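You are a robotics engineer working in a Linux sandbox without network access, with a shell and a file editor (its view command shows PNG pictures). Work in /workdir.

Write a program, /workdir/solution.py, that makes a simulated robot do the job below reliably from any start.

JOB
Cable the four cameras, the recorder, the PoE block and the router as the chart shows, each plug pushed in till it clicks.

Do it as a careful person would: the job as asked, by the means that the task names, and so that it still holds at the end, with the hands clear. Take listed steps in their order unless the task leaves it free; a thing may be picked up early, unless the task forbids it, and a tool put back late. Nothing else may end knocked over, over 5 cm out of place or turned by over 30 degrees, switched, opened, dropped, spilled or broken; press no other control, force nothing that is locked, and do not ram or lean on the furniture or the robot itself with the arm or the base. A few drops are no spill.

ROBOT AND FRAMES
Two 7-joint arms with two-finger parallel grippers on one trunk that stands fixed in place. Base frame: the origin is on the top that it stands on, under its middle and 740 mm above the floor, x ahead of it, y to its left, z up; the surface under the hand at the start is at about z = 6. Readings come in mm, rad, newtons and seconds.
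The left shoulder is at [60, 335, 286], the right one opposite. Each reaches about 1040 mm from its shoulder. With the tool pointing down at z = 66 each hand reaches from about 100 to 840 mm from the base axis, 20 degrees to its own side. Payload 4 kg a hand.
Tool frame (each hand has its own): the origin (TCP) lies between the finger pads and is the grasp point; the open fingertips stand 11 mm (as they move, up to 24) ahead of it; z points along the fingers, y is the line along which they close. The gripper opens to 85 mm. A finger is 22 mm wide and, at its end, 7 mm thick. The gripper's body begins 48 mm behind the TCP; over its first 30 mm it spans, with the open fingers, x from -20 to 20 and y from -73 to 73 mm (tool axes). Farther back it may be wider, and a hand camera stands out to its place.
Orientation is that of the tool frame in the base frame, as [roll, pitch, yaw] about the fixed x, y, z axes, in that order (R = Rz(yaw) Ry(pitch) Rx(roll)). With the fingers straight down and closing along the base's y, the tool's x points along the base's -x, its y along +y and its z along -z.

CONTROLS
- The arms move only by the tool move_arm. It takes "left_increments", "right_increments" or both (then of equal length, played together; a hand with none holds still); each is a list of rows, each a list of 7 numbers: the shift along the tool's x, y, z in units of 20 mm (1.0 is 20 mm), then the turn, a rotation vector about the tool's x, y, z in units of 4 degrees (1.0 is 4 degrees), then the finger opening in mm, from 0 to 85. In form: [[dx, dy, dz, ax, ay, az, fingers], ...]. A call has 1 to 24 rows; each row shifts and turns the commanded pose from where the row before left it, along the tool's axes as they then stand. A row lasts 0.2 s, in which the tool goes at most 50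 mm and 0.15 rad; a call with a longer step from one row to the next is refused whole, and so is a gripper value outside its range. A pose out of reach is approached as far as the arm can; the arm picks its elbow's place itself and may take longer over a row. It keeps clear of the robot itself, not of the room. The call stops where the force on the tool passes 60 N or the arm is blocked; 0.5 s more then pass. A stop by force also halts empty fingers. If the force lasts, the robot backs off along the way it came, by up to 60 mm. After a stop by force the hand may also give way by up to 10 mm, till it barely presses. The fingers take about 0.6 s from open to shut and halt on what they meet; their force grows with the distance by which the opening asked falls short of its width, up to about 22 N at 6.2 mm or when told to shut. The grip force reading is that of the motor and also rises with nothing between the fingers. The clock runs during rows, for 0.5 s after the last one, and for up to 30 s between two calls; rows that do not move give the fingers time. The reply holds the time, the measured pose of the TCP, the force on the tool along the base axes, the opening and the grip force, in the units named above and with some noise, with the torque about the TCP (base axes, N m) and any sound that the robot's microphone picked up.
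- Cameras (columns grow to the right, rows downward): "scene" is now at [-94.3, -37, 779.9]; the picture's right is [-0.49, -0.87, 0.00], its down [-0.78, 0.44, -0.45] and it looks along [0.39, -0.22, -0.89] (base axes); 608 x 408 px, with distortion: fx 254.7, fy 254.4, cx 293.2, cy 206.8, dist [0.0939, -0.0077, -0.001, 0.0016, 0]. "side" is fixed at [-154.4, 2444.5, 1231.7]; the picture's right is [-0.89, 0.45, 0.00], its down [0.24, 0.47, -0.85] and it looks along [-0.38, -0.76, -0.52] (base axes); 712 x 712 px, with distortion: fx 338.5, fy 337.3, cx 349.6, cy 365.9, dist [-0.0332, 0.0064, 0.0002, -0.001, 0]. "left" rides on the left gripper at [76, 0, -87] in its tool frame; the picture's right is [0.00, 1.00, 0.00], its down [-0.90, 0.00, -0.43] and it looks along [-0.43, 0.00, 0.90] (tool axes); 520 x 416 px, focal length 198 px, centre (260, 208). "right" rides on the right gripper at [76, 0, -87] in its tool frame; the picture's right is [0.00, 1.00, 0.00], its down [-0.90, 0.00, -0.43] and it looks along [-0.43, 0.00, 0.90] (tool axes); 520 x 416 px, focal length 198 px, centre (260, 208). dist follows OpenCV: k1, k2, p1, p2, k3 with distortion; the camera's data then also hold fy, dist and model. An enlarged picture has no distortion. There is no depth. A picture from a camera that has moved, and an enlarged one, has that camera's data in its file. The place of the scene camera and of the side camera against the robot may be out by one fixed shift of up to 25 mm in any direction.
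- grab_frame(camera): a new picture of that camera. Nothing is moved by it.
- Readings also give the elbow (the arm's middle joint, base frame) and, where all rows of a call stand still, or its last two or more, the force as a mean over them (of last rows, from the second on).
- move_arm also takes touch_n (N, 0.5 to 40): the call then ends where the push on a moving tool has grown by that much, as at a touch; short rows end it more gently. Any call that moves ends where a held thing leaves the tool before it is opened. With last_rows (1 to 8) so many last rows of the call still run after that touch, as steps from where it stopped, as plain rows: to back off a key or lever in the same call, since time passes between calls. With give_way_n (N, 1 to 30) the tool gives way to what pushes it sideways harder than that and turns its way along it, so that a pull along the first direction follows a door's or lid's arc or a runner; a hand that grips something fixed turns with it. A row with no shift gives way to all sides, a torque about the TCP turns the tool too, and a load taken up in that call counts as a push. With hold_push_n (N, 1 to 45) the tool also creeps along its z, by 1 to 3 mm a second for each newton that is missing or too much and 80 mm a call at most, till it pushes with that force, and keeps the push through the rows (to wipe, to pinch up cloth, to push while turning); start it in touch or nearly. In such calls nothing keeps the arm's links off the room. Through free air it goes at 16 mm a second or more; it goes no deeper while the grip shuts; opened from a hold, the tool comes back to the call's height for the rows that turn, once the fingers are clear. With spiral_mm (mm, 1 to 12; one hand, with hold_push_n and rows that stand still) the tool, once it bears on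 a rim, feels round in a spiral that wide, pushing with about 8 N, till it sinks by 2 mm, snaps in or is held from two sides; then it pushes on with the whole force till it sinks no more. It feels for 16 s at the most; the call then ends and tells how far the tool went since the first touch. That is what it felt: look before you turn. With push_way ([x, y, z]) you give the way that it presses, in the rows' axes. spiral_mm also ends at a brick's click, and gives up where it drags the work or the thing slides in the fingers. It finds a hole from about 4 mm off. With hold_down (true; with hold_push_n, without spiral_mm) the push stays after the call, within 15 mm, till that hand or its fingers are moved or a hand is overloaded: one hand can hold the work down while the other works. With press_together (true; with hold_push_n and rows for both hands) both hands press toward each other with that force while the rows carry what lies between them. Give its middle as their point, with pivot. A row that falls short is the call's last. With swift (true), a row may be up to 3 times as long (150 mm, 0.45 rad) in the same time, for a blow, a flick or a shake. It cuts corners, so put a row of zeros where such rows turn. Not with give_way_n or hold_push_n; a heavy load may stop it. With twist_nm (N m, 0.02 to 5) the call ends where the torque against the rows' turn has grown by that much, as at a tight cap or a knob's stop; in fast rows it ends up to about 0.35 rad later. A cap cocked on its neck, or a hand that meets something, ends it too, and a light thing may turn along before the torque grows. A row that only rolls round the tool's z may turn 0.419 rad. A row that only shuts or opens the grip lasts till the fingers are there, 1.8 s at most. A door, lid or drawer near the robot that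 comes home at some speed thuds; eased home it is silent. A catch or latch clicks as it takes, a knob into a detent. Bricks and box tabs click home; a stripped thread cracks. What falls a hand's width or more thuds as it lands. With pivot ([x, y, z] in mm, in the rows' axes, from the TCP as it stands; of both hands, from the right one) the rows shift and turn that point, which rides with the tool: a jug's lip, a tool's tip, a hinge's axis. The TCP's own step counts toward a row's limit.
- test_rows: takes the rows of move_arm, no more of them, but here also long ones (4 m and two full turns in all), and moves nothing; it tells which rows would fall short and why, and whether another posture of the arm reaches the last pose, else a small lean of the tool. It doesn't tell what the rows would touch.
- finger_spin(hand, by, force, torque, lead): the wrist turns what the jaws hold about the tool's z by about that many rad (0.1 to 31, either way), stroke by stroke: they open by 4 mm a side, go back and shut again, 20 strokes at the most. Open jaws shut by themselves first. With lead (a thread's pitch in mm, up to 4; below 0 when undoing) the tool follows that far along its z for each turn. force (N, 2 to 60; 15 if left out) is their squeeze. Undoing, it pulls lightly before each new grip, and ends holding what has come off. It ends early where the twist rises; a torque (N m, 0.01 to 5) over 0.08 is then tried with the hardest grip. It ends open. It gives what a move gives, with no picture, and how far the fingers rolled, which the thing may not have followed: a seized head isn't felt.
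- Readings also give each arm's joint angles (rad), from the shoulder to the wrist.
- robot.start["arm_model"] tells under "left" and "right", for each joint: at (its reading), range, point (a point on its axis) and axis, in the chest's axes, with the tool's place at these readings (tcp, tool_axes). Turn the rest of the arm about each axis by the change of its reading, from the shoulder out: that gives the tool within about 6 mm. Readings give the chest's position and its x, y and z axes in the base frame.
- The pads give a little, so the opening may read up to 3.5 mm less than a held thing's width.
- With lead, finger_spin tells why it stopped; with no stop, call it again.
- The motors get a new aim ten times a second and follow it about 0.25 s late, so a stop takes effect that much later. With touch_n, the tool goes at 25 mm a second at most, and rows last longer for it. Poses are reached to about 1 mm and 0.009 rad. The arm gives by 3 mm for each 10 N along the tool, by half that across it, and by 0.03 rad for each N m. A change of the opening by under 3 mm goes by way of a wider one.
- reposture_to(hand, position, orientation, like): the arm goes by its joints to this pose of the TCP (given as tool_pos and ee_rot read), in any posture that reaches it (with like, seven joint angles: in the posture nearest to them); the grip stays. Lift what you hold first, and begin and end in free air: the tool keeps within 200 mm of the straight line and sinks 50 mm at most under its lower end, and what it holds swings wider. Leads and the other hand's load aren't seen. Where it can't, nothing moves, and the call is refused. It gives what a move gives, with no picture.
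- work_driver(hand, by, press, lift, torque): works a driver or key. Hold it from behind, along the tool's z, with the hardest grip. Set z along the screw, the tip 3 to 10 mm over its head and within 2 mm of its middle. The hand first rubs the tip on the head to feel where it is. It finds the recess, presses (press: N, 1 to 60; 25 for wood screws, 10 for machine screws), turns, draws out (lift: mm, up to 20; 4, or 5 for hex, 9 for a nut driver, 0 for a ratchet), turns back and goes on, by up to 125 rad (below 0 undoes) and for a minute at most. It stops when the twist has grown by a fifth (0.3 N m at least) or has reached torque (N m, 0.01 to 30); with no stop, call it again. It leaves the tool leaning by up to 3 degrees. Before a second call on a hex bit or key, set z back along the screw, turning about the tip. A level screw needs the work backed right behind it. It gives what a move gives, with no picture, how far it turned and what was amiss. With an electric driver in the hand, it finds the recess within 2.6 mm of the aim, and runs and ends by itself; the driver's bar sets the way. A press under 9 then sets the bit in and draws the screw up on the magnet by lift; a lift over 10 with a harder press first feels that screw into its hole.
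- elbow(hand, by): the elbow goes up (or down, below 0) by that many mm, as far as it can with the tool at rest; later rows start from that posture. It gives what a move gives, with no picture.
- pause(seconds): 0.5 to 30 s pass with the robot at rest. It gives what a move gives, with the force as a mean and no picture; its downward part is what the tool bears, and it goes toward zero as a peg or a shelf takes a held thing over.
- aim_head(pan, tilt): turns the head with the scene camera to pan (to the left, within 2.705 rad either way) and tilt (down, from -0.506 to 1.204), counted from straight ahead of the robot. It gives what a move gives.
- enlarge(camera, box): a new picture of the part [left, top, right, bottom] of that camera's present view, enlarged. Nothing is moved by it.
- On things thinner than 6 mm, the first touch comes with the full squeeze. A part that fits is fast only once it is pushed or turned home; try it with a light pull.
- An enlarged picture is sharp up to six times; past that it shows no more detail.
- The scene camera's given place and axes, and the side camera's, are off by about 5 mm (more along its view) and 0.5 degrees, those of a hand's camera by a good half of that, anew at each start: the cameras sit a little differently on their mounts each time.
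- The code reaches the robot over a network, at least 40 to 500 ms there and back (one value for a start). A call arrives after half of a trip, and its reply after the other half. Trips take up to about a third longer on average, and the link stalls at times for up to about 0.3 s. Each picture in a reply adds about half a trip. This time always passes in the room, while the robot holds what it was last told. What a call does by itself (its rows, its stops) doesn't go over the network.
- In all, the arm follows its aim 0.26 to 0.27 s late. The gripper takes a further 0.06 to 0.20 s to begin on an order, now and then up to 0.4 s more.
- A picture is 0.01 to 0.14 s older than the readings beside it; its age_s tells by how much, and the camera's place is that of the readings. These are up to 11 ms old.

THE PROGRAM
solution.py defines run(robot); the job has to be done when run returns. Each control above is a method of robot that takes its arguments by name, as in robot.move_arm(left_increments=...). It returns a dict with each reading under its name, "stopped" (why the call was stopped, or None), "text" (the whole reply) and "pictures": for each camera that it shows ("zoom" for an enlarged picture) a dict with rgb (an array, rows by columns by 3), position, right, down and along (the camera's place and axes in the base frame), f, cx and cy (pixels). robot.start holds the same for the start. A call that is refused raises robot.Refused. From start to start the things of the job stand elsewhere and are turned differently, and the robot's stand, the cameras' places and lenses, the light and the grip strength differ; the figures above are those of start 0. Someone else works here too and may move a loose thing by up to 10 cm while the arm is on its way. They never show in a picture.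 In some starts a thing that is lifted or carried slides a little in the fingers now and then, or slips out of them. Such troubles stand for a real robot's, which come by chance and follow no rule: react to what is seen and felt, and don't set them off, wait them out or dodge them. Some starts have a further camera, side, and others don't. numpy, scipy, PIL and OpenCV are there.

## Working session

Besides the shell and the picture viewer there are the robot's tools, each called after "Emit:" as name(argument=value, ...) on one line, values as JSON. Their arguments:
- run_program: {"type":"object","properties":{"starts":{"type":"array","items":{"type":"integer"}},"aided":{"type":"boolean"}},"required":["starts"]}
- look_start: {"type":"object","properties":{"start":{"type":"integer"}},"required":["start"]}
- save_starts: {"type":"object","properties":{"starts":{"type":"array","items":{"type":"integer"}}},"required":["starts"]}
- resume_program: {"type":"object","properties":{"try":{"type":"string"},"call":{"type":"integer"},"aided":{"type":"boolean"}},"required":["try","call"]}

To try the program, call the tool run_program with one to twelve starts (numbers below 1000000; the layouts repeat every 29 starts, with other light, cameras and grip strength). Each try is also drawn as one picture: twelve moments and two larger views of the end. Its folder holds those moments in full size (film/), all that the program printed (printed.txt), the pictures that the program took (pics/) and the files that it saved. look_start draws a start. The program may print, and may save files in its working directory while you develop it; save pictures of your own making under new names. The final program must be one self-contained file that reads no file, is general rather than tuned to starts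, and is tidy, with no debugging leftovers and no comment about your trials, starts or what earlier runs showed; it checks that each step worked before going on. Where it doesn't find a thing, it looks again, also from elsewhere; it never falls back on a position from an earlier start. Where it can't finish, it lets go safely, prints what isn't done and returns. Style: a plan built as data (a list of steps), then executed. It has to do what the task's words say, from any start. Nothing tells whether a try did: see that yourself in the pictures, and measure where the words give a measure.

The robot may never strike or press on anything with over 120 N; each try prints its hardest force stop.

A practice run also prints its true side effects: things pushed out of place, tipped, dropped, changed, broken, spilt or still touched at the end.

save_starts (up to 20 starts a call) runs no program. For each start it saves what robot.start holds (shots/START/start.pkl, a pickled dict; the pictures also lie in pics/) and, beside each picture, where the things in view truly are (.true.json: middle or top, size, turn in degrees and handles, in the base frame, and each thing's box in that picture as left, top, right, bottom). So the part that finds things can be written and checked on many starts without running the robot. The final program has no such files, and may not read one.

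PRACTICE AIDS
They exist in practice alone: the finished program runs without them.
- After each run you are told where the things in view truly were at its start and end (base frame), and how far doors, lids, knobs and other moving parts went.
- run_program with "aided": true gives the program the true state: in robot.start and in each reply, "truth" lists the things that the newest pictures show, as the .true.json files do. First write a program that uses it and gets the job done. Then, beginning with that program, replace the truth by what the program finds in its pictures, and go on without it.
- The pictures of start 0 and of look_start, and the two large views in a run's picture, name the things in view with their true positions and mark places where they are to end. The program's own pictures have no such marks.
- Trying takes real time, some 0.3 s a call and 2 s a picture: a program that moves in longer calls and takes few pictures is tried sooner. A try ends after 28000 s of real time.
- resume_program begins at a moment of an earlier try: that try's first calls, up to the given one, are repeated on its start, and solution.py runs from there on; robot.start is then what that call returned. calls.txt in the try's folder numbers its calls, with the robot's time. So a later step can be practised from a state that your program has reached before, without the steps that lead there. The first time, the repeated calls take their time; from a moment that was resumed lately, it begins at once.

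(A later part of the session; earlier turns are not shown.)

```bash
cd /workdir; cat src/a_base.py; cat src/d_arm.py | head -300
```

```text
"""Cables four cameras, a recorder, a PoE block and a router with six patch leads.

The hand cameras find everything. Lengths are in mm and, unless said otherwise, angles in degrees.
A thing's own frame has x along the way a plug goes in, y to the left and z up.
"""
import itertools
import pickle  #dev
import re
import time  #dev
from collections import namedtuple
from contextlib import suppress

import cv2
import numpy as np
from scipy import ndimage
from scipy.optimize import least_squares
from scipy.spatial.distance import cdist
from scipy.spatial.transform import Rotation

X, Y, Z = np.eye(3)
DOWN = np.diag([-1.0, 1.0, -1.0])
LOG = []  #dev
def note(*a):  #dev
    with open('log.txt', 'a') as f:  #dev
        print('%6.1f' % (LOG[0].reply['time'] if LOG else 0), *[np.round(x, 2).tolist() if isinstance(x, (np.ndarray, float, np.floating)) else x for x in a], file=f)  #dev

def keep(view, name, **more):  #dev
    keep.n = getattr(keep, 'n', 0) + 1  #dev
    note('#%d' % keep.n, name)  #dev
    row = LOG[0].row  #dev
    pickle.dump(dict(view.kept, row=row and (row.p, row.R), truth=LOG[0].reply.get('truth'), time=LOG[0].reply['time'], **more), open('%03d_%s.pkl' % (keep.n, name.replace(' ', '')), 'wb'))  #dev


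class Trouble(Exception):
    """A step didn't work; the plan may try it again."""


# ---------------------------------------------------------------- geometry

def turn(axis, degrees):
    return Rotation.from_rotvec(np.radians(degrees) * np.asarray(axis, float)).as_matrix()


def angle_of(R):
    return np.degrees(np.arccos(np.clip((np.trace(R) - 1) / 2, -1, 1)))


def wrapped(degrees):
    return (degrees + 180) % 360 - 180


class Pose:
    def __init__(self, p=(0, 0, 0), R=np.eye(3)):
        self.p, self.R = np.array(p, float), R
    def __repr__(self):  #dev
        return '<%.1f %.1f %.1f | %.1f %.1f %.1f>' % (*self.p, *self.angles)  #dev

    @staticmethod
    def at(p, heading=0.0, dip=0.0, roll=0.0):
        return Pose(p, Rotation.from_euler('ZYX', [heading, dip, roll], degrees=True).as_matrix())

    @property
    def angles(self):
        """Heading, dip (nose down) and roll."""
        R = self.R
        return np.degrees([np.arctan2(R[1, 0], R[0, 0]), -np.arcsin(np.clip(R[2, 0], -1, 1)),
                           np.arctan2(R[2, 1], R[2, 2])])

    @property
    def heading(self):
        return self.angles[0]

    def __mul__(self, other):
        return Pose(self.p + self.R @ other.p, self.R @ other.R)

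    def __call__(self, points):
        return self.p + np.asarray(points, float) @ self.R.T

    def inverse(self):
        return Pose(-self.R.T @ self.p, self.R.T)

    def moved(self, x=0.0, y=0.0, z=0.0):
        """Shifted along the base's axes."""
        return Pose(self.p + [x, y, z], self.R)

    def ahead(self, x=0.0, y=0.0, z=0.0):
        """Shifted along its own axes."""
        return Pose(self([x, y, z]), self.R)

    def at_height(self, z):
        return self.moved(z=z - self.p[2])

    def level(self):
        return Pose.at(self.p, self.heading)

    def between(self, goal, part):
        swing = Rotation.from_matrix(self.R.T @ goal.R).as_rotvec()
        return Pose(self.p + (goal.p - self.p) * part, self.R @ Rotation.from_rotvec(swing * part).as_matrix())

    def nearest_towards(self, goal, pose):
        """The pose on the line to the goal that is nearest to the given one."""
        way = goal.p - self.p
        return self.between(goal, (pose.p - self.p) @ way / max(way @ way, 1e-6))

    def towards(self, goal, mm, degrees):
        """Even steps to the goal, none longer than mm or degrees."""
        swing = Rotation.from_matrix(self.R.T @ goal.R).as_rotvec()
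        n = int(np.ceil(max(np.linalg.norm(goal.p - self.p) / mm, np.degrees(np.linalg.norm(swing)) / degrees, 1e-6)))
        parts = np.arange(1, n + 1) / n
        turns = Rotation.from_rotvec(np.outer(parts, swing)).as_matrix()
        return [Pose(self.p + (goal.p - self.p) * u, self.R @ r) for u, r in zip(parts, turns)]


def hand_at(p, heading=0.0, lean=0.0):
    """The fingers point down, or by lean along the heading; the camera trails behind them."""
    return Pose(p, turn(Z, heading) @ turn(Y, -lean) @ DOWN)


SWIVELS = np.radians(np.arange(-64, 65, 4))   # of the elbow from its top, about the line from shoulder to wrist


def turned_then_bent(turns, bends):
    """Rotations about z and then about the new y, for arrays of angles (rad)."""
    a, b, c, d = np.cos(turns), np.sin(turns), np.cos(bends), np.sin(bends)
    return np.stack([a * c, -b, a * d, b * c, a, b * d, -d, 0 * a, c], -1).reshape(*a.shape, 3, 3)


class Chain:
    """An arm's kinematics, from the robot's own model of it."""

    def __init__(self, model, chest):
        self.at = np.array(model['at'])
        self.low, self.high = np.array(model['range']).T
        self.axes = np.array(model['axis'], float)
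        self.axes /= np.linalg.norm(self.axes, axis=1)[:, None]
        self.points = np.vstack([model['point'], model['tcp']]) + chest
        self.tool = Rotation.from_matrix(np.array(model['tool_axes']).T).as_matrix()
        points, axes, upright = self.forward(np.zeros(7))
        self.signs, self.upright = np.sign(axes.sum(1)), upright.R
        self.shoulder = np.append(points[0, :2], points[1, 2])
        self.lengths = np.diff(points[1::2, 2])
        self.cranks = np.diff(points[0:5:2, 1])   # how far upper arm and forearm are set off sideways

    def forward(self, q):
        """The joints' points and axes, and the tool's pose."""
        R, t, points, axes = np.eye(3), np.zeros(3), [], []
        turns = Rotation.from_rotvec(self.axes * (q - self.at)[:, None]).as_matrix()
        for axis, point, r in zip(self.axes, self.points, turns):
            points.append(R @ point + t)
            axes.append(R @ axis)
            t, R = t + R @ (point - r @ point), R @ r
        points.append(R @ self.points[7] + t)
        return np.array(points), np.array(axes), Pose(points[7], R @ self.tool)

    def postures(self, poses):
        """Joint angles by pose, branch of shoulder and wrist, and swivel; and the elbow's place by pose and swivel."""
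        upper, fore, hand = self.lengths
        turns = np.array([[[pose.R] * len(SWIVELS)] * 2 for pose in poses])
        wrists = aims = np.array([[[pose.p]] for pose in poses]) - hand * turns[..., 2] - self.shoulder
        for _ in range(2):
            span = np.linalg.norm(aims, axis=-1, keepdims=True)
            way = aims / span
            up = (Z - way * way[..., 2:]) / np.linalg.norm(way[..., :2], axis=-1, keepdims=True)
            out = np.cos(SWIVELS)[:, None] * up + np.sin(SWIVELS)[:, None] * np.cross(way, up)
            along = np.clip((span ** 2 + upper ** 2 - fore ** 2) / (2 * span * upper), -1, 1)
            elbows = upper * (way * along + out * np.sqrt(1 - along ** 2))
            q, frames = [], [np.eye(3)]
            for link in (elbows, aims - elbows, turns[..., 2]):
                x, y, z = np.moveaxis((link[..., None] * frames[-1]).sum(-2), -1, 0)
                q += [np.arctan2(y, x), np.arctan2(np.hypot(x, y), z)]
                frames.append(frames[-1] @ turned_then_bent(*q[-2:]))
            aims = wrists - self.cranks[0] * frames[1][..., 1] * [[[1]], [[-1]]] - self.cranks[1] * frames[2][..., 1]
        roll = frames[-1].swapaxes(-1, -2) @ turns @ self.upright.T
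        q = np.stack([*q, np.arctan2(roll[..., 1, 0], roll[..., 0, 0])], -1).repeat(2, axis=1)
        flips = np.array([[[a, 0, a, 0, b, 0, b]] for a in (0, 1) for b in (0, 1)])
        q = (q + np.pi * flips) * np.array([[[1, a, 1, 1, 1, b, 1]] for a in (1, -1) for b in (1, -1)])
        return np.radians(wrapped(np.degrees(q) * self.signs)), self.shoulder + elbows[:, 0]

    def follow(self, q, goal):
        """The posture that the arm comes to by itself when its tool goes to the goal."""
        points, axes, tool = self.forward(q)
        for step in (*tool.towards(goal, 20, 4), goal):
            J = np.vstack([np.cross(axes, points[7] - points[:7]).T / 1000, axes.T])
            miss = np.append((step.p - tool.p) / 1000, Rotation.from_matrix(step.R @ tool.R.T).as_rotvec())
            q = q + J.T @ np.linalg.solve(J @ J.T + 1e-5 * np.eye(6), miss)
            points, axes, tool = self.forward(q)
        return q


# ---------------------------------------------------------------- pictures

CAMERA = Pose([76, 0, -87], np.array([[0, 1, 0], [-0.9028, 0, -0.43], [-0.43, 0, 0.9028]]).T)


def fingertips(opening):
    """How far the fingertips stand ahead of the tool's origin."""
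    return 24.5 - 13.5 * (opening / 85) ** 2


class View:
    """A hand camera's picture, placed in the base frame."""

    def __init__(self, picture, opening, correction=Pose(), shift=np.zeros(3)):
        axes = np.array([picture['right'], picture['down'], picture['along']], float).T
        self.given = Pose(picture['position'], Rotation.from_matrix(axes).as_matrix())
        self.camera = self.given.moved(*shift) * correction
        self.tool = self.given.moved(*shift) * CAMERA.inverse()
        self.picture, self.rgb, self.opening, self.blurred = picture, picture['rgb'], opening, {}
        self.kept = dict(pic=picture, opening=opening, corr=(correction.p, correction.R), shift=shift)  #dev
        self.f, self.centre = picture['f'], np.array([picture['cx'], picture['cy']]) - 0.5

    def project(self, points):
        seen = (points - self.camera.p) @ self.camera.R
        return seen[..., :2] / np.maximum(seen[..., 2:], 1.0) * self.f + self.centre

    def cast(self, point, z):
        """Where a point seems to lie on the level z."""
        ray = point - self.camera.p
        return self.camera.p + ray * (z - self.camera.p[2]) / ray[2]

    def sample(self, image, points):
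        uv = self.project(points).astype(np.float32)
        return cv2.remap(image, uv[..., 0], uv[..., 1], cv2.INTER_LINEAR, borderMode=cv2.BORDER_REPLICATE)

    def shows(self, points):
        """Which points lie in the picture and aren't behind the fingers."""
        uv = self.project(points)
        shown = (uv > 0).all(-1) & (uv < np.array(self.rgb.shape[1::-1]) - 1).all(-1)
        eye = self.tool.inverse()(self.camera.p)
        ray = self.tool.inverse()(points) - eye
        for side in (11.0, -11.0):
            part = (side - eye[0]) / np.minimum(ray[..., 0], -1e-6)
            behind_tip = fingertips(self.opening) + 1 - (eye[2] + part * ray[..., 2])
            beside = np.abs(eye[1] + part * ray[..., 1]) - self.opening / 2
            shown &= (part > 1) | (behind_tip < 0) | (beside > 10 + behind_tip) | ((beside < -1) & (behind_tip < 55))
        return shown

    def logs(self, blur=0.0):
        """Logarithms of red, green and blue: their differences don't depend on the light."""
        blur = round(blur, 1)
        if blur not in self.blurred:
            image = self.rgb.astype(np.float32)
            self.blurred[blur] = np.log((cv2.GaussianBlur(image, (0, 0), blur) if blur else image) + 10)
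        return self.blurred[blur]


class Plan:
    """A picture of a level as seen from above: rows run along x, columns along y."""

    def __init__(self, low, high, z, grain):
        self.low, self.grain = np.array(low, float), grain
        x, y = np.meshgrid(np.arange(low[0], high[0], grain), np.arange(low[1], high[1], grain), indexing='ij')
        self.points = np.stack([x, y, np.full_like(x, z)], -1)

    def value(self, image, points):
        cells = (np.asarray(points)[..., :2] - self.low) / self.grain
        return ndimage.map_coordinates(image.astype(np.float32), np.moveaxis(cells, -1, 0), order=1)

    def of(self, view):
        return view.sample(view.logs(), self.points), view.shows(self.points)


# ---------------------------------------------------------------- the arms

FRAME, FOCAL = np.array([520, 416]), 198.2
HAND_BALLS = np.array([[76, 0, -87, 25], [-30, 0, -120, 25], [45, 0, -165, 25], [0, 0, -125, 40],
                       [0, 38, -55, 22], [0, -38, -55, 22], [0, 20, -20, 15], [0, -20, -20, 15],
                       [0, 10, 10, 11], [0, -10, 10, 11]], float)
MAST_BALLS = np.array([[-z / 9, 0, z, 45] for z in range(0, 800, 60)], float)


def link_balls(*joints):
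    """Balls (x, y, z, radius) along the links from joint to joint."""
    joints = np.broadcast_arrays(*joints)
    points = np.concatenate([np.linspace(a, b, 7, axis=-2)[..., 1:, :] for a, b in zip(joints, joints[1:])], -2)
    return np.concatenate([points, np.full_like(points[..., :1], 46)], -1)


def hand_balls(tool):
    return np.column_stack([tool(HAND_BALLS[:, :3]), HAND_BALLS[:, 3]])


def gap_between(balls, others):
    """The least gap from each set of balls to the others."""
    gaps = (cdist(balls[..., :3].reshape(-1, 3), others[:, :3]) - others[:, 3]).min(1)
    return (gaps.reshape(balls.shape[:-1]) - balls[..., 3]).min(-1)


def shoulder_freedom(q):
    """Where this is small, the elbow is hard to foresee."""
    return np.hypot(np.sin(q[..., 1]), np.cos(q[..., 2]))


def stations_of(route):
    return [route[0], *(step for start, goal in zip(route, route[1:]) for step in start.towards(goal, 40, 7))]


STEERING, NO_WAY = 1.5, 1e4   # the costs of swinging the elbow aside, and of what cannot be done


def tolls(rooms, least):
    """The cost of postures with those kinds of room."""
    return (10 * np.exp(-np.maximum(rooms, -10) / 6) + NO_WAY * (rooms < least)).sum(0)


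class Course:
    """For each posture that an arm can have at each station of its way, what the rest of the way costs."""

    def __init__(self, arm, stations, other, joints=None):
        postures, elbows = arm.chain.postures(stations)
        self.stations, self.postures = stations, postures.reshape(len(stations), -1, 7)
        rooms = arm.rooms(postures, elbows, stations, other).reshape(-1, *self.postures.shape[:2])
        least = 5 if joints is None else np.minimum(0, rooms[:, :1, self.nearest(0, joints), None] - 3)
        own_costs = tolls(rooms, least) + 0.2 * np.tile(SWIVELS, 4) ** 2
        own_costs += 5 * ndimage.gaussian_filter1d((own_costs >= NO_WAY) * 1.0, 1.5)   # the elbow may stray a little
        apart = np.abs(np.subtract.outer(*[np.arange(rooms.shape[2])] * 2))
        steering = STEERING * (apart > 0) + 0.05 * apart
        self.leeway, self.costs, self.aims = rooms[0], np.zeros_like(own_costs), np.zeros(own_costs.shape, int)
        next_postures, next_costs = self.postures[-1], 6 * own_costs[-1]   # the arm stays a while at the end
        for i in reversed(range(len(stations))):
            jumps, barred = cdist(self.postures[i], next_postures), own_costs[i] >= NO_WAY
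            breaks = (np.abs(np.diff(self.postures[i], axis=0)).max(1) > 1) | barred[1:] | barred[:-1]
            parts = np.cumsum(np.append(0, breaks | (stations[i].p[2] < 80)))
            options = next_costs[jumps.argmin(1)] + NO_WAY * (jumps.min(1) > 1.2) + steering + NO_WAY * (parts[:, None] != parts)
            self.aims[i], self.costs[i] = options.argmin(1), own_costs[i] + options.min(1)
            next_postures, next_costs = self.postures[i], self.costs[i]

    def nearest(self, index, q):
        return np.linalg.norm(self.postures[index] - q, axis=1).argmin()

    def cost(self, q):
        return self.costs[0, self.nearest(0, q)]

    def beginnings(self):
        """The best posture to begin in, for each branch."""
        best = self.costs[0].reshape(4, -1).argmin(1) + np.arange(4) * len(SWIVELS)
        return self.postures[0, best[self.costs[0, best] < NO_WAY]]

    def steering(self, q):
        """The postures by which the elbow is to be swung aside before the arm sets out."""
        now = self.nearest(0, q)
        aim = self.aims[0, now]
        return self.postures[0, np.linspace(now, aim, 1 + (abs(aim - now) + 4) // 5).round().astype(int)[1:]]

    def free_run(self, chain, q, last):
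        """The station up to which the elbow can be left to itself."""
        doubt = -10
        for index in range(1, last + 1):
            q = chain.follow(q, self.stations[index])
            now = self.nearest(index, q)
            doubt += 4 if shoulder_freedom(q) > 0.45 else 20
            if self.costs[index, now] >= NO_WAY or self.leeway[index, now] < doubt:
                return max(1, index - 1)
            if self.aims[index, now] != now:
                return index
        return last


class Arm:
    def __init__(self, cell, name):
        self.cell, self.name = cell, name
        self.chain = Chain(cell.reply['arm_model'][name], np.array(cell.reply['chest position']))
        self.side = np.sign(self.chain.shoulder[1])
        self.opening = float(np.clip(self.reading('opening'), 0, 85))
        self.correction, self.shift = Pose(), np.zeros(3)
        self.other, self.parked = None, False
        self.rest = (350, 480, 380) if self.side > 0 else (370, -330, 380)
        self.row = None        # the row's pose by this arm's readings
        self.load = None       # the pose of what it holds, in the tool's frame
        self.aim = self.pose   # the commanded pose; the hand lands a little off it, anew with each move

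    def reading(self, what):
        return np.array(self.cell.reply[f'{self.name}_{what}'], float)

    @property
    def pose(self):
        return Pose(self.reading('tool_pos'), Rotation.from_euler('xyz', self.reading('ee_rot')).as_matrix())

    @property
    def joints(self):
        return self.reading('joint angles')

    def body(self, q=None):
        points, _, tool = self.chain.forward(self.joints if q is None else q)
        return np.vstack([link_balls(*points[1:6:2], tool(-165 * Z)), hand_balls(tool)])

    # ------------------------------------------------------------ planning

    def pedestal(self):
        return np.array([[*self.chain.shoulder[:2], z, 48] for z in range(40, 300, 60)])

    def rooms(self, q, elbows, tools, other):
        """The room (mm) of postures: of links and hand to the surroundings and to the robot, and in the joints."""
        wrists, flanges = (np.array([[tool(-back * Z)] for tool in tools]) for back in (self.chain.lengths[2], 165))
        links = link_balls(self.chain.shoulder, elbows, wrists, flanges)[:, None, :, 1:]
        hands = np.array([[[hand_balls(tool)]] for tool in tools])
        fixed, row = np.vstack([MAST_BALLS, self.other.pedestal(), other]), self.cell.row
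        gaps = [FAR if row is None else (room_at(row.inverse()(balls[..., :3])) - balls[..., 3]).min(-1) for balls in (links, hands)]
        ends = np.minimum(q - self.chain.low, self.chain.high - q) * [200, 200, 200, 500, 200, 200, 200]
        return np.array(np.broadcast_arrays(
            gaps[0] - 28, 40 + 10 * gaps[1],
            np.minimum(gap_between(links, fixed), gap_between(hands, fixed)) - 10,
            np.minimum(gap_between(links[..., -7:, :], self.pedestal()), gap_between(hands, self.pedestal())) - 10,
            ends.min(-1) - 5, np.minimum(8 + 50 * shoulder_freedom(q), 12 + 80 * np.abs(q[..., 5]))))

    def course(self, route):
        """The course from where the arm is."""
        return Course(self, stations_of([self.aim, *route]), self.other.body(), self.joints)

    def can(self, route):
        """Whether the arm has room for the route, once the other one is out of the way."""
        at_rest = self.other.chain.postures([hand_at(self.other.rest)])[0][0, 0, len(SWIVELS) // 2]
        return len(Course(self, stations_of(route), self.other.body(None if self.other.parked else at_rest)).beginnings()) > 0

    def swing(self, goal):
        """The postures on the way to the goal by the joints, and the elbow's places and the tool's poses in them."""
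        postures = np.linspace(self.joints, goal, 3 + int(np.abs(goal - self.joints).max() * 6))[1:]
        states = [self.chain.forward(q) for q in postures]
        return postures, np.array([points[3] for points, _, _ in states]), [tool for _, _, tool in states]

    def swing_cost(self, goal):
        postures, elbows, tools = self.swing(goal)
        rooms = self.rooms(postures[:, None, None], elbows[:, None], tools, self.other.body())[:4]
        return tolls(rooms, 0).sum() + NO_WAY * any(tool.p[2] < 110 for tool in tools) + 3 + 1.5 * np.abs(goal - self.joints).max()

    # ------------------------------------------------------------ moving

    def move(self, *route, mm=40, rest=0, opening=None, **options):
        """Goes along the route in straight lines, mm to a row, and rests for some rows; tells if nothing stopped it."""
        self.opening, self.parked = self.opening if opening is None else float(opening), False
        poses, rows, stopped = [self.aim], [], None
        for start, goal in zip((self.aim, *route), route):
            for step in start.towards(goal, mm, min(7.0, max(2.0, mm / 4))):
                change = poses[-1].inverse() * step
                shift = np.round(change.p / 20, 2)   # the robot takes rows to two decimals
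                swing = np.round(np.degrees(Rotation.from_matrix(change.R).as_rotvec()) / 4, 2)
                rows.append([*shift.tolist(), *swing.tolist(), self.opening])
                poses.append(poses[-1] * Pose(shift * 20, Rotation.from_rotvec(np.radians(swing * 4)).as_matrix()))
        rows += [[0.0] * 6 + [self.opening]] * rest
        for first in range(0, len(rows), 24):
            stopped = self.cell.call('move_arm', **{f'{self.name}_increments': rows[first:first + 24]}, **options)['stopped']
            if stopped:
                note('   stopped', self.name, re.sub('.*hand.: ', '', stopped)[:60], self.pose, self.reading('contact_force'))  #dev
                break
        self.aim = poses[-1]
        if stopped:
            row = re.search(r'row (\d+)', stopped)
            row = first + int(row[1]) if row else len(poses)
            touched = 'asked' in stopped and row < len(poses)
            self.aim = poses[row - 1].nearest_towards(poses[row], self.pose) if touched else self.pose
        if route:
            off = self.aim.inverse() * self.pose
            self.aim = self.aim.between(self.pose, 0.2 if np.linalg.norm(off.p) < 2.5 and angle_of(off.R) < 1.5 else 1)
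        if stopped and 'left the tool' in stopped:
            self.load = None
            raise Trouble(f'the {self.name} hand lost what it held')
        return not stopped

    def nudge(self, *route, force, mm=20, opening=None):
        """Goes slowly along the route till it meets that force; tells whether it got to the end."""
        return self.move(*route, mm=mm, opening=opening, touch_n=force)

    def grip(self, opening, rows=4):
        self.move(opening=opening, rest=rows)
        return float(self.reading('opening'))

    def steer(self, route, then=(), **options):
        """Goes along the route, swinging the elbow aside where it lacks room for that or for what comes then."""
        stations, beyond = stations_of([self.aim, *route])[1:], stations_of([route[-1], *then])[1:]
        while True:
            course = Course(self, [self.aim, *stations, *beyond], self.other.body(), self.joints)
            if course.cost(self.joints) >= NO_WAY:
                raise Trouble(f'the {self.name} arm has no room for its way')
            for q in course.steering(self.joints):
                self.reposture(course.stations[0], q)
                note('   steered', self.name, q, self.joints - q)  #dev
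            if not stations:
                return True
            count = course.free_run(self.chain, self.joints, len(stations))
            if not self.move(*stations[:count], **options):
                return False
            if course.leeway[count, course.nearest(count, self.joints)] < 15: note('   LEEWAY', course.leeway[count, course.nearest(count, self.joints)], self.joints)  #dev
            stations = stations[count:]

    def travel(self, *route, then=(), opening=None):
        """Goes through free air along the route, in a posture that also suits the poses that come then."""
        course = self.course([*route, *then])
        cost = course.cost(self.joints)
        note('   travel', self.name, route[-1], 'cost', cost)  #dev
        if cost > min(course.costs[0].min() + 15, 100):
            route = self.change_posture(route, then, min(cost, NO_WAY))
        if not self.steer(route, then, mm=41, rest=1, opening=opening) or np.linalg.norm(self.pose.p - route[-1].p) > 12:
            raise Trouble(f'the {self.name} hand did not get where it was sent')

    def change_posture(self, route, then, cost):
        """Takes a posture that costs less, over the route's start or high up, if there is one; gives the route that is left."""
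        first = next((i for i, pose in enumerate(route) if np.linalg.norm((pose.p - self.aim.p)[:2]) > 3), len(route) - 1)
        aloft, risen = (470, 200 * self.side, 420), self.aim.at_height(max(self.aim.p[2], 140))
        starts = [route[first].at_height(max(route[first].p[2], z)) for z in (140, 280)] + [Pose(aloft, route[first].R)]
        courses = [Course(self, stations_of([start, *route[first:], *then]), self.other.body()) for start in starts]
        choices = [(course.cost(q), q) for course in courses for q in course.beginnings()]
        for by_aloft in (False, True):
            if not any(rest + (40 if by_aloft else 8) < cost for rest, _ in choices):
                break
            self.steer(self.way_to(aloft) if by_aloft else [risen], mm=41)
            total, q = min(((rest + self.swing_cost(q), q) for rest, q in choices), key=lambda choice: choice[0])
            if total < min(cost, NO_WAY if by_aloft else min(rest for rest, _ in choices) + 40):
                note('   reposture', self.name, q, by_aloft, total)  #dev
                self.swing_to(q)
                return route[first:]
        return route

    def reposture(self, pose, q):
        self.cell.call('reposture_to', hand=self.name, position=pose.p.tolist(), like=q.tolist(),
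                       orientation=Rotation.from_matrix(pose.R).as_euler('xyz').tolist())
        self.aim, self.parked = self.pose, False

    def swing_to(self, q, splits=3):
        """Goes to the posture by the joints, in parts where the robot refuses the whole."""
        tools, half = self.swing(q)[2], (self.joints + q) / 2
        path = np.array([tool.p for tool in tools])
        chord = np.linspace(self.pose.p, path[-1], len(path) + 1)[1:]
        if not splits:
            return self.reposture(tools[-1], q)
        if np.linalg.norm(path - chord, axis=1).max() < 170 and path[:, 2].min() > chord[:, 2].min() - 40:
            with suppress(Trouble):
                return self.reposture(tools[-1], q)
        self.swing_to(half, splits - 1)
        self.swing_to(q, splits - 1)

    def way_to(self, point):
        """The easiest route up and to the point, with the fingers down."""
        risen, heading = self.aim.at_height(max(self.aim.p[2], 150)), wrapped(self.aim.heading + 180)
        routes = [[risen, hand_at(point, heading)] for heading in (0, -45, 45, -90, 90, heading)]
        return min(routes, key=lambda route: self.course(route).cost(self.joints))

    def park(self):
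        """Goes up and out to its own side."""
        if not self.parked:
            self.travel(*self.way_to(self.rest))
            self.parked = True

    # ------------------------------------------------------------ looking

    def view(self, picture):
        return View(picture, float(self.reading('opening')), self.correction, self.shift)

    def look(self, target, width):
        """An enlarged picture that spans about width (mm) at the target."""
        seen = (self.pose * CAMERA * self.correction).inverse()(target)
        half = np.clip(width / np.linalg.norm(seen) * FOCAL / FRAME[0], 1 / 6, 1) * FRAME / 2
        middle = np.clip(seen[:2] / max(seen[2], 1.0) * FOCAL + FRAME / 2, half, FRAME - half)
        box = np.round(np.concatenate([middle - half, middle + half])).astype(int).tolist()
        return self.view(self.cell.call('enlarge', camera=self.name, box=box)['pictures']['zoom'])

    def learn_camera(self):
        """Looks at the recorder from several sides to learn how the camera sits, and where the row is."""
        row = self.cell.row
        middle = row(RECORDER_MARKS[[0, -1]].mean(0))
        poses = [hand_at(middle + offset, heading, lean) for offset, heading, lean in (
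```

```bash
cd /workdir; sed -n 298,320p src/d_arm.py; cat src/e_scene.py; cat src/f_holds.py
```

```text
        row = self.cell.row
        middle = row(RECORDER_MARKS[[0, -1]].mean(0))
        poses = [hand_at(middle + offset, heading, lean) for offset, heading, lean in (
            ((40, 80, 110), 0, 0), ((20, 0, 75), -45, 0), ((10, 0, 95), 0, 14), ((20, 0, 75), 45, 0), ((40, -80, 110), 0, 0))]
        self.travel(self.pose.at_height(max(self.pose.p[2], 220)), poses[0].at_height(220), then=poses, opening=85)
        views, offsets = [], []
        for pose in poses:
            self.travel(pose)
            views.append(self.look(middle, 215))
            keep(views[-1], f'{self.name}_cal')  #dev
            offsets.append((self.pose * CAMERA).p - views[-1].given.p)
        self.shift = np.mean(offsets, 0)
        self.correction, self.row = calibrate([View(view.picture, 85, shift=self.shift) for view in views], row)
        self.cell.row = self.row


# ---------------------------------------------------------------- what lies on the bench

PLAIN = 0.4   # a lower score may not be a plug at all


class Scene:
    """The leads that one view from above shows within a rectangle."""

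    def __init__(self, view, row, low, high, grain):
        self.view, self.row, self.plan, self.unions = view, row, Plan(low, high, 5.0, grain), {}
        spots = row.inverse()(self.plan.points)
        self.open = (room_at(spots + 20 * Z) > 2) & (spots[..., 1] > -622) & (spots[..., 1] < 345) & view.shows(self.plan.points)
        self.masks = {name: mask & self.open for name, mask in lead_masks(view, self.plan).items()}
        self.masks['white'] &= spots[..., 0] < -3   # farther back lie the cameras' own white cables
        shaded = self.room(but='black', edges=False) < 8   # the deep shadow beside a lead looks like the black one
        cores = self.without_specks(self.masks['black'] & ~shaded)
        self.masks['black'] = ndimage.binary_dilation(cores, iterations=round(12 / grain), mask=self.masks['black'])

    def taken(self, colours):
        """Where one of those leads lies."""
        colours, size = frozenset(colours), max(2, round(2 / self.plan.grain))
        if colours not in self.unions:
            self.unions[colours] = ndimage.binary_opening(np.any([self.masks[colour] for colour in colours], 0), np.ones((size, size)))
        return self.unions[colours]

    def without_specks(self, mask):
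        patches, _ = ndimage.label(mask, np.ones((3, 3)))
        return mask & (np.bincount(patches.ravel())[patches] * self.plan.grain ** 2 > 150)

    def lead(self, colour):
        return self.without_specks(self.taken([colour]))

    def room(self, but, edges=True):
        """How far each spot is from the other leads, and from the edges of the open bench."""
        return ndimage.distance_transform_edt(~self.taken(set(COLOURS) - {but}) & (self.open | (not edges))) * self.plan.grain

    def covered(self, pose, x, y, but=None):
        """How many square mm of a rectangle about the pose lie on leads."""
        return self.plan.value(self.taken(set(COLOURS) - {but}), pose(grid(x, y))).sum()

    def plugs(self, colour):
        """(score, pose) for each plug of that colour that isn't in a port, the plainest first."""
        found = find_plugs(self.view, self.plan, self.masks[colour], colour)
        return [(score, plug) for score, plug in found if not self.in_port(plug)]

    def in_port(self, plug):
        for port in PORTS.values():
            boot = self.view.cast(self.row(port - (TIP - SEATED - BOOT) * X), 5)
            if np.linalg.norm(boot - plug(BOOT * X)) < 9 and abs(wrapped(plug.heading - self.row.heading)) < 20:
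                return True
        bench = np.median(self.view.sample(self.view.logs(), self.plan.points[::10, ::10]), (0, 1))
        label = plug.at_height(SOCKET_AXIS + LABEL[2])(grid((15, 27), (-6, 7)))
        return yellow(self.view.sample(self.view.logs(), label[None]) - bench).mean() > 0.25

    def is_empty(self, port, colour):
        """Whether the port is in view, and no plug of that colour stands out of it."""
        spots = self.view.cast(port.ahead(-21, 0, 3).p, 5) + grid((-7, 8), (-3, 4))
        return self.plan.value(self.open, spots).min() > 0.5 and self.plan.value(self.masks[colour], spots).mean() < 0.1

    def offset(self, colour, plug):
        """How far to the plug's left the bulk of its lead lies."""
        points = self.plan.points[self.lead(colour)]
        return plug.inverse()(points)[:, 1].sum() / max(1, len(points))

    def cable_ends(self, colour):
        """Poses at the ends of what shows of a lead, facing outwards."""
        points, ends = self.plan.points[self.lead(colour)][::5], []
        outwards = [point - points[np.linalg.norm(points - point, axis=1) < 45].mean(0) for point in points]
        for point, out in sorted(zip(points, outwards), key=lambda entry: -np.linalg.norm(entry[1])):
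            if np.linalg.norm(out) > 14 and all(np.linalg.norm(point - end.p) > 35 for end in ends):
                ends.append(Pose.at(point, np.degrees(np.arctan2(out[1], out[0]))))
        return ends

    def lying_on(self, colour):
        """For each other lead, how many square mm of it lie in the breaks of this one."""
        size = round(12 / self.plan.grain)
        own, bridged = self.lead(colour).astype(np.uint8), np.zeros_like(self.open)
        for heading in range(0, 180, 15):
            reach = np.round(size * turn(Z, heading)[:2, 0]).astype(int)
            line = cv2.line(np.zeros((2 * size + 1,) * 2, np.uint8), (size - reach).tolist(), (size + reach).tolist(), 1)
            bridged |= cv2.morphologyEx(own, cv2.MORPH_CLOSE, line) > 0
        return {other: (bridged & self.lead(other)).sum() * self.plan.grain ** 2 for other in COLOURS if other != colour}

    def trace(self, colour, plug):
        """Poses along the cable behind a plug, 5 mm apart and facing the plug."""
        middle = ndimage.gaussian_filter(self.masks[colour].astype(np.float32), 2 / self.plan.grain)
        poses = [plug.level().ahead(-22)]
        while len(poses) < 24:
            ways = [poses[-1] * Pose.at((0, 0, 0), bend) for bend in (0, -4, 4, -8, 8, -13, 13, -19, 19)]
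            scores = [self.plan.value(middle, way(np.outer([-4, -7, -10, -14, -18], X))).mean() for way in ways]
            if max(scores) < 0.2:
                break
            poses.append(ways[np.argmax(scores)].ahead(-5))
        return poses[1:]


# ---------------------------------------------------------------- holding things

# The hand's pose in the thing's frame, the thing's width, how much higher the fingers may grip it, and the entries.
Grip = namedtuple('Grip', 'hold width slack entries')
# How awkward a way in is, the opening on the way down, and the poses through which the hand then slides to its hold.
Entry = namedtuple('Entry', 'cost opening slide', defaults=[()])

HOLDER_LEAN, JOIN_LEAN = -32, 27   # the hands that join a socket and a plug lean away from each other
LOW = 0.8                          # the height of the fingertips over the bench


def tips_at(point, lean, width):
    """The hand's pose when its fingers, shut on that width, end over the point and reach down to it."""
    return hand_at(point, 0, lean).moved(z=11 * abs(np.sin(np.radians(lean)))).ahead(z=-fingertips(width))


def plug_hold(lean):
    """The hand's pose in a plug's frame: as low as the bench allows, and just clear of a port's face."""
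    front = np.clip(5.5 + 29 * np.tan(np.radians(lean)), -1, 2.5 + max(lean, 0) / 27)
    return tips_at((front - 11 * np.cos(np.radians(lean)), 0, LOW - 5), lean, 13)


def socket_hold(lean):
    """The hand's pose in a socket's frame; all leans share the spot on which the pads press."""
    return hand_at((14, 0, 17 - SOCKET_AXIS), 0, lean).ahead(z=6.5 - fingertips(21))


def lean_of(load):
    return np.degrees(np.arctan2(load.R[2, 0], -load.R[0, 0]))


def lying(plug):
    """A plug's pose as it is gripped: flat on the bench, unless it plainly lies on something or its cable does."""
    dip = np.clip(plug.angles[1], -5, 25) * (abs(plug.angles[1]) > 5)
    return Pose.at(plug.p, plug.heading, dip).at_height(max(plug.p[2] if plug.p[2] > 7 else 5, 4 + dip / 3))


def boot_grip(scene, plug, colour, lean):
    """A grip on the plug's boot, from above or, where that is crowded, by sliding up along its cable."""
    def crowding(place, opening, weight):
        tip, finger = opening / 2 + 8, opening / 2 + 15
        return sum(share * scene.covered(place, (-12.5, 12.5), y, but=colour) for inner, outer, share in
                   ((opening / 2 - 2, tip, weight), (tip, finger, 1 / 60)) for y in ((inner, outer), (1 - outer, 1 - inner)))

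    plug, hold = lying(plug), plug_hold(lean)
    tips = hold([0, 0, fingertips(13)])
    buried = scene.covered(plug, (-17, 2), (-5, 6), but=colour) / 7
    weight = 1 / 50 if plug.p[2] > 7 else 1 / 10   # a raised plug is gripped above what it lies on
    above = min(Entry((28 - opening) / 8 + 2 * buried + crowding(plug.ahead(tips[0]), opening, weight), opening)
                for opening in (28, 23, 19))
    places = scene.trace(colour, plug)[:14]
    slide = [plug.inverse() * place * tips_at((0, 0, LOW - 5), lean, 13) for place in places]
    crossed = np.cumsum([scene.covered(place, (-2, 3), (-7, 8), but=colour) for place in places]) / 40
    entries = [Entry(2 + buried + index / 7 + crossed[index] + crowding(places[index], 11, 1 / 10), 11, slide[index::-2])
               for index in range(1, len(places), 2)]
    entries = [above, *sorted(entries, key=lambda entry: entry.cost)[:2]]
    return Grip(hold, 13, max(2, 1.3 - tips[2]), sorted(entries, key=lambda entry: entry.cost))


def cable_grip(scene, plug, colour, lean):
    """A grip on the cable behind the plug, where it lies most free; None if the cable doesn't show."""
    def crowding(entry):
        index, place = entry
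        return index + scene.covered(place, (-14, 15), (-16, 17), but=colour)

    places = scene.trace(colour, plug)[2:]
    if not places:
        return None
    _, place = min(enumerate(places), key=crowding)
    return Grip(lying(plug).inverse() * place.at_height(0) * tips_at((0, 0, LOW), lean, 5), 5, 2.5, [Entry(0, 16)])


def reach_in(arm, thing, grip, entry):
    """Brings the fingers to both sides of a thing; tells whether they got there."""
    start, *slide = [thing * pose for pose in (*entry.slide, grip.hold)]
    if not (arm.nudge(start.moved(z=32), start.moved(z=16), force=5, opening=entry.opening) and arm.nudge(start, force=3, mm=2.5)):
        note('touched', arm.pose.p - start.p)  #dev
        arm.move(arm.pose.moved(z=1.2))
    higher = max(0, arm.aim.p[2] - start.p[2])
    if higher > grip.slack or not slide:
        return higher <= grip.slack
    arm.grip(grip.width + 7, 3)
    arm.nudge(*(pose.moved(z=higher) for pose in slide), force=5, mm=5)
    note('slid in', arm.pose.p - slide[-1].p, arm.reading('contact_force'))  #dev
    keep(arm.look(thing.p, 110), 'slid')  #dev
    return np.linalg.norm(arm.pose.p - slide[-1].moved(z=higher).p) < 4.5


def take(arm, thing, grip, shut=0):
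    """Gets the fingers to a thing and shuts them on it."""
    for entry in grip.entries:
        note('entry', entry.cost, entry.opening, len(entry.slide))  #dev
        if reach_in(arm, thing, grip, entry):
            break
        arm.nudge(arm.aim.at_height((thing * grip.hold).p[2] + 32), force=8)
    else:
        raise Trouble("something lay in the fingers' way")
    width = arm.grip(shut, 5)
    note('take', arm.name, width, arm.pose.p - (thing * grip.hold).p, arm.reading('contact_force'))  #dev
    if not -2.5 < width - grip.width < grip.width / 5 + 1:
        raise Trouble('the fingers did not shut on the thing as they should')
    arm.load = arm.pose.inverse() * thing


def pick_up(arm, scene, plug, colour, grip):
    """Takes a plug just off the bench, first drawing it out from under any lead that lies across its nose."""
    take(arm, lying(plug), grip)
    drawn = lying(plug).ahead(-28 * (scene.covered(plug, (0, 30), (-9, 10), but=colour) > 12))
    carry(arm, [drawn.moved(z=2), drawn.moved(z=25)])


def see_held(arm, colour):
    """Measures how the plug sits in the fingers, and makes sure that it can go into a port like that."""
    pattern, lean = held_pattern(colour), lean_of(arm.load)
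    expected = arm.pose * Pose(arm.load.p * (1, 0, 1), hand_at((0, 0, 0), 0, lean).R.T)
    view = arm.look(expected([8, 0, 0]), 85)
    keep(view, 'held_' + colour, load=(arm.load.p, arm.load.R))  #dev
    pose, score = pattern.fit([view], expected, (7, 1.5, 2, 0, 12, 3), (1.2, 0.6))
    pose, share = pattern.refine([view], pose, expected, (3, 1, 1.5, 1, 8, 2))
    ray = expected(8 * X) - view.camera.p
    pose = pose.moved(*0.75 * ray * (ray @ (expected(8 * X) - pose(8 * X))) / (ray @ ray))   # one view hardly tells distance
    front = (pose.inverse() * arm.pose)([[-11, 0, fingertips(13)], [-11, 0, fingertips(13) - 30]])[:, 0].max()
    note('held', colour, expected.inverse() * pose, score, share, 'front', front)  #dev
    if share < 0.25 or front > TIP - SEATED - 0.5 or not 11 < arm.reading('opening') < 15.5:
        raise Trouble(f'the {colour} plug does not sit well in the fingers')
    arm.load = arm.pose.inverse() * pose
    return view


def carry(arm, way, then=None):
    """Takes what the hand holds along the way, pulling only lightly; a long way names the poses that come then."""
    route, later = ([pose * arm.load.inverse() for pose in poses] for poses in (way, then or ()))
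    if not (arm.nudge(*route, force=9) if then is None else arm.steer(route, later, mm=21, touch_n=9)):
        raise Trouble('a cable was caught on its way')


def rise(arm):
    """Lifts an empty hand clear, backing out of any cable that it has caught."""
    start = arm.aim
    for x, y in ((0, 0), (30, 0), (-30, 30), (-30, -30)):
        if arm.nudge(start.moved(x, y), start.moved(x, y).at_height(max(start.p[2], 150)), force=8):
            return
        arm.nudge(start, force=8, opening=40)


def put_down(arm, height):
    """Lowers what the hand holds until it rests; gives the height at which it does."""
    def lowered(z):
        return arm.aim.moved(z=min(0, z - (arm.pose * arm.load).p[2]))

    if arm.nudge(lowered(height + 14), force=5):
        arm.nudge(lowered(height - 1), force=2.5, mm=2.5)
    return (arm.pose * arm.load).p[2]


def let_go(arm):
    arm.grip(min(85, max(arm.opening, arm.reading('opening') + 9)))
    arm.load = None
    arm.nudge(arm.aim.moved(z=45), force=8)


# ---------------------------------------------------------------- pushing a plug in

class Port:
    """An opening for a plug; that of a held socket goes with the hand that holds it."""

    def __init__(self, pose, holder=None):
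        self.holder, self.place = holder, holder.pose.inverse() * pose if holder else pose

    @property
    def pose(self):
        return self.holder.pose * self.place if self.holder else self.place


def tip_in(arm, port):
    return (port.pose.inverse() * arm.pose * arm.load)(TIP * X)


def tip_to(arm, port, depth, y=0.0, z=0.0):
    return port.pose.ahead(depth - TIP, y, z) * arm.load.inverse()


def poke(arm, port, y, z, clicks):
    """Pushes the plug lightly against that spot of the port; tells whether it is in and has locked."""
    tip = tip_in(arm, port)
    clear = np.clip(tip[0], -4.5, 0) - 2.5
    way = [tip_to(arm, port, clear, *tip[1:]), tip_to(arm, port, clear, y, z)]
    if port.holder:   # a stop by force would make the holder give way, so the arms' own give limits this push
        arm.move(*way, tip_to(arm, port, 4, y, z), mm=2.5, rest=3)
        note('probe', np.array([y, z]), tip_in(arm, port), arm.reading('contact_force'), port.holder.reading('contact_force'))  #dev
        way = []
    if way or port.pose.R[:, 0] @ arm.reading('contact_force') > -4.5:
        arm.nudge(*way, tip_to(arm, port, SEATED + 4, y, z), force=7, mm=1.5)
        note('poke', np.array([y, z]), tip_in(arm, port), arm.reading('contact_force'), arm.cell.clicks - clicks)  #dev
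    if not 11 < arm.reading('opening') < 15.5:
        raise Trouble('the plug slipped from the fingers')
    if tip_in(arm, port)[0] > 4 and arm.cell.clicks == clicks:
        arm.nudge(tip_to(arm, port, SEATED + 6, y, z), force=13, mm=1.5)
        note('harder', tip_in(arm, port), arm.reading('contact_force'), arm.cell.clicks - clicks)  #dev
    depth, clicked = tip_in(arm, port)[0], arm.cell.clicks > clicks
    if clicked and depth > SEATED - 4:
        return True
    if (clicked or depth > 4) and not arm.nudge(tip_to(arm, port, depth - 14, y, z), force=8, mm=1.5):
        note('holds', tip_in(arm, port), arm.reading('contact_force'), arm.cell.clicks - clicks)  #dev
        arm.nudge(tip_to(arm, port, depth, y, z), force=12, mm=1.5)
        return clicked or depth > SEATED - 2.5
    return False


def push_in(arm, sight):
    """Tries the spots where the hole most likely is, till the plug clicks; sight() looks and gives the port."""
    steps, clicks = np.arange(-4, 4.1, 0.2), arm.cell.clicks
    y, z = np.meshgrid(steps, steps, indexing='ij')
    likely, untried = (1 + (y / 1.0) ** 2 + (z / 1.6) ** 2) ** -2.5, np.ones_like(y)
    for _ in range(4):
        port = sight()
        for _ in range(7):
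            best = ndimage.gaussian_filter(likely * untried, 2.5).argmax()
            if poke(arm, port, y.flat[best], z.flat[best], clicks):
                return
            _, hit_y, hit_z = tip_in(arm, port)
            untried *= 1 - 0.92 * np.exp(-((y - hit_y) / 0.65) ** 4 - ((z - hit_z) / 0.65) ** 4)
        untried **= 0.6
        arm.nudge(tip_to(arm, port, -10), force=8, mm=4)
    raise Trouble('the plug did not click')
```

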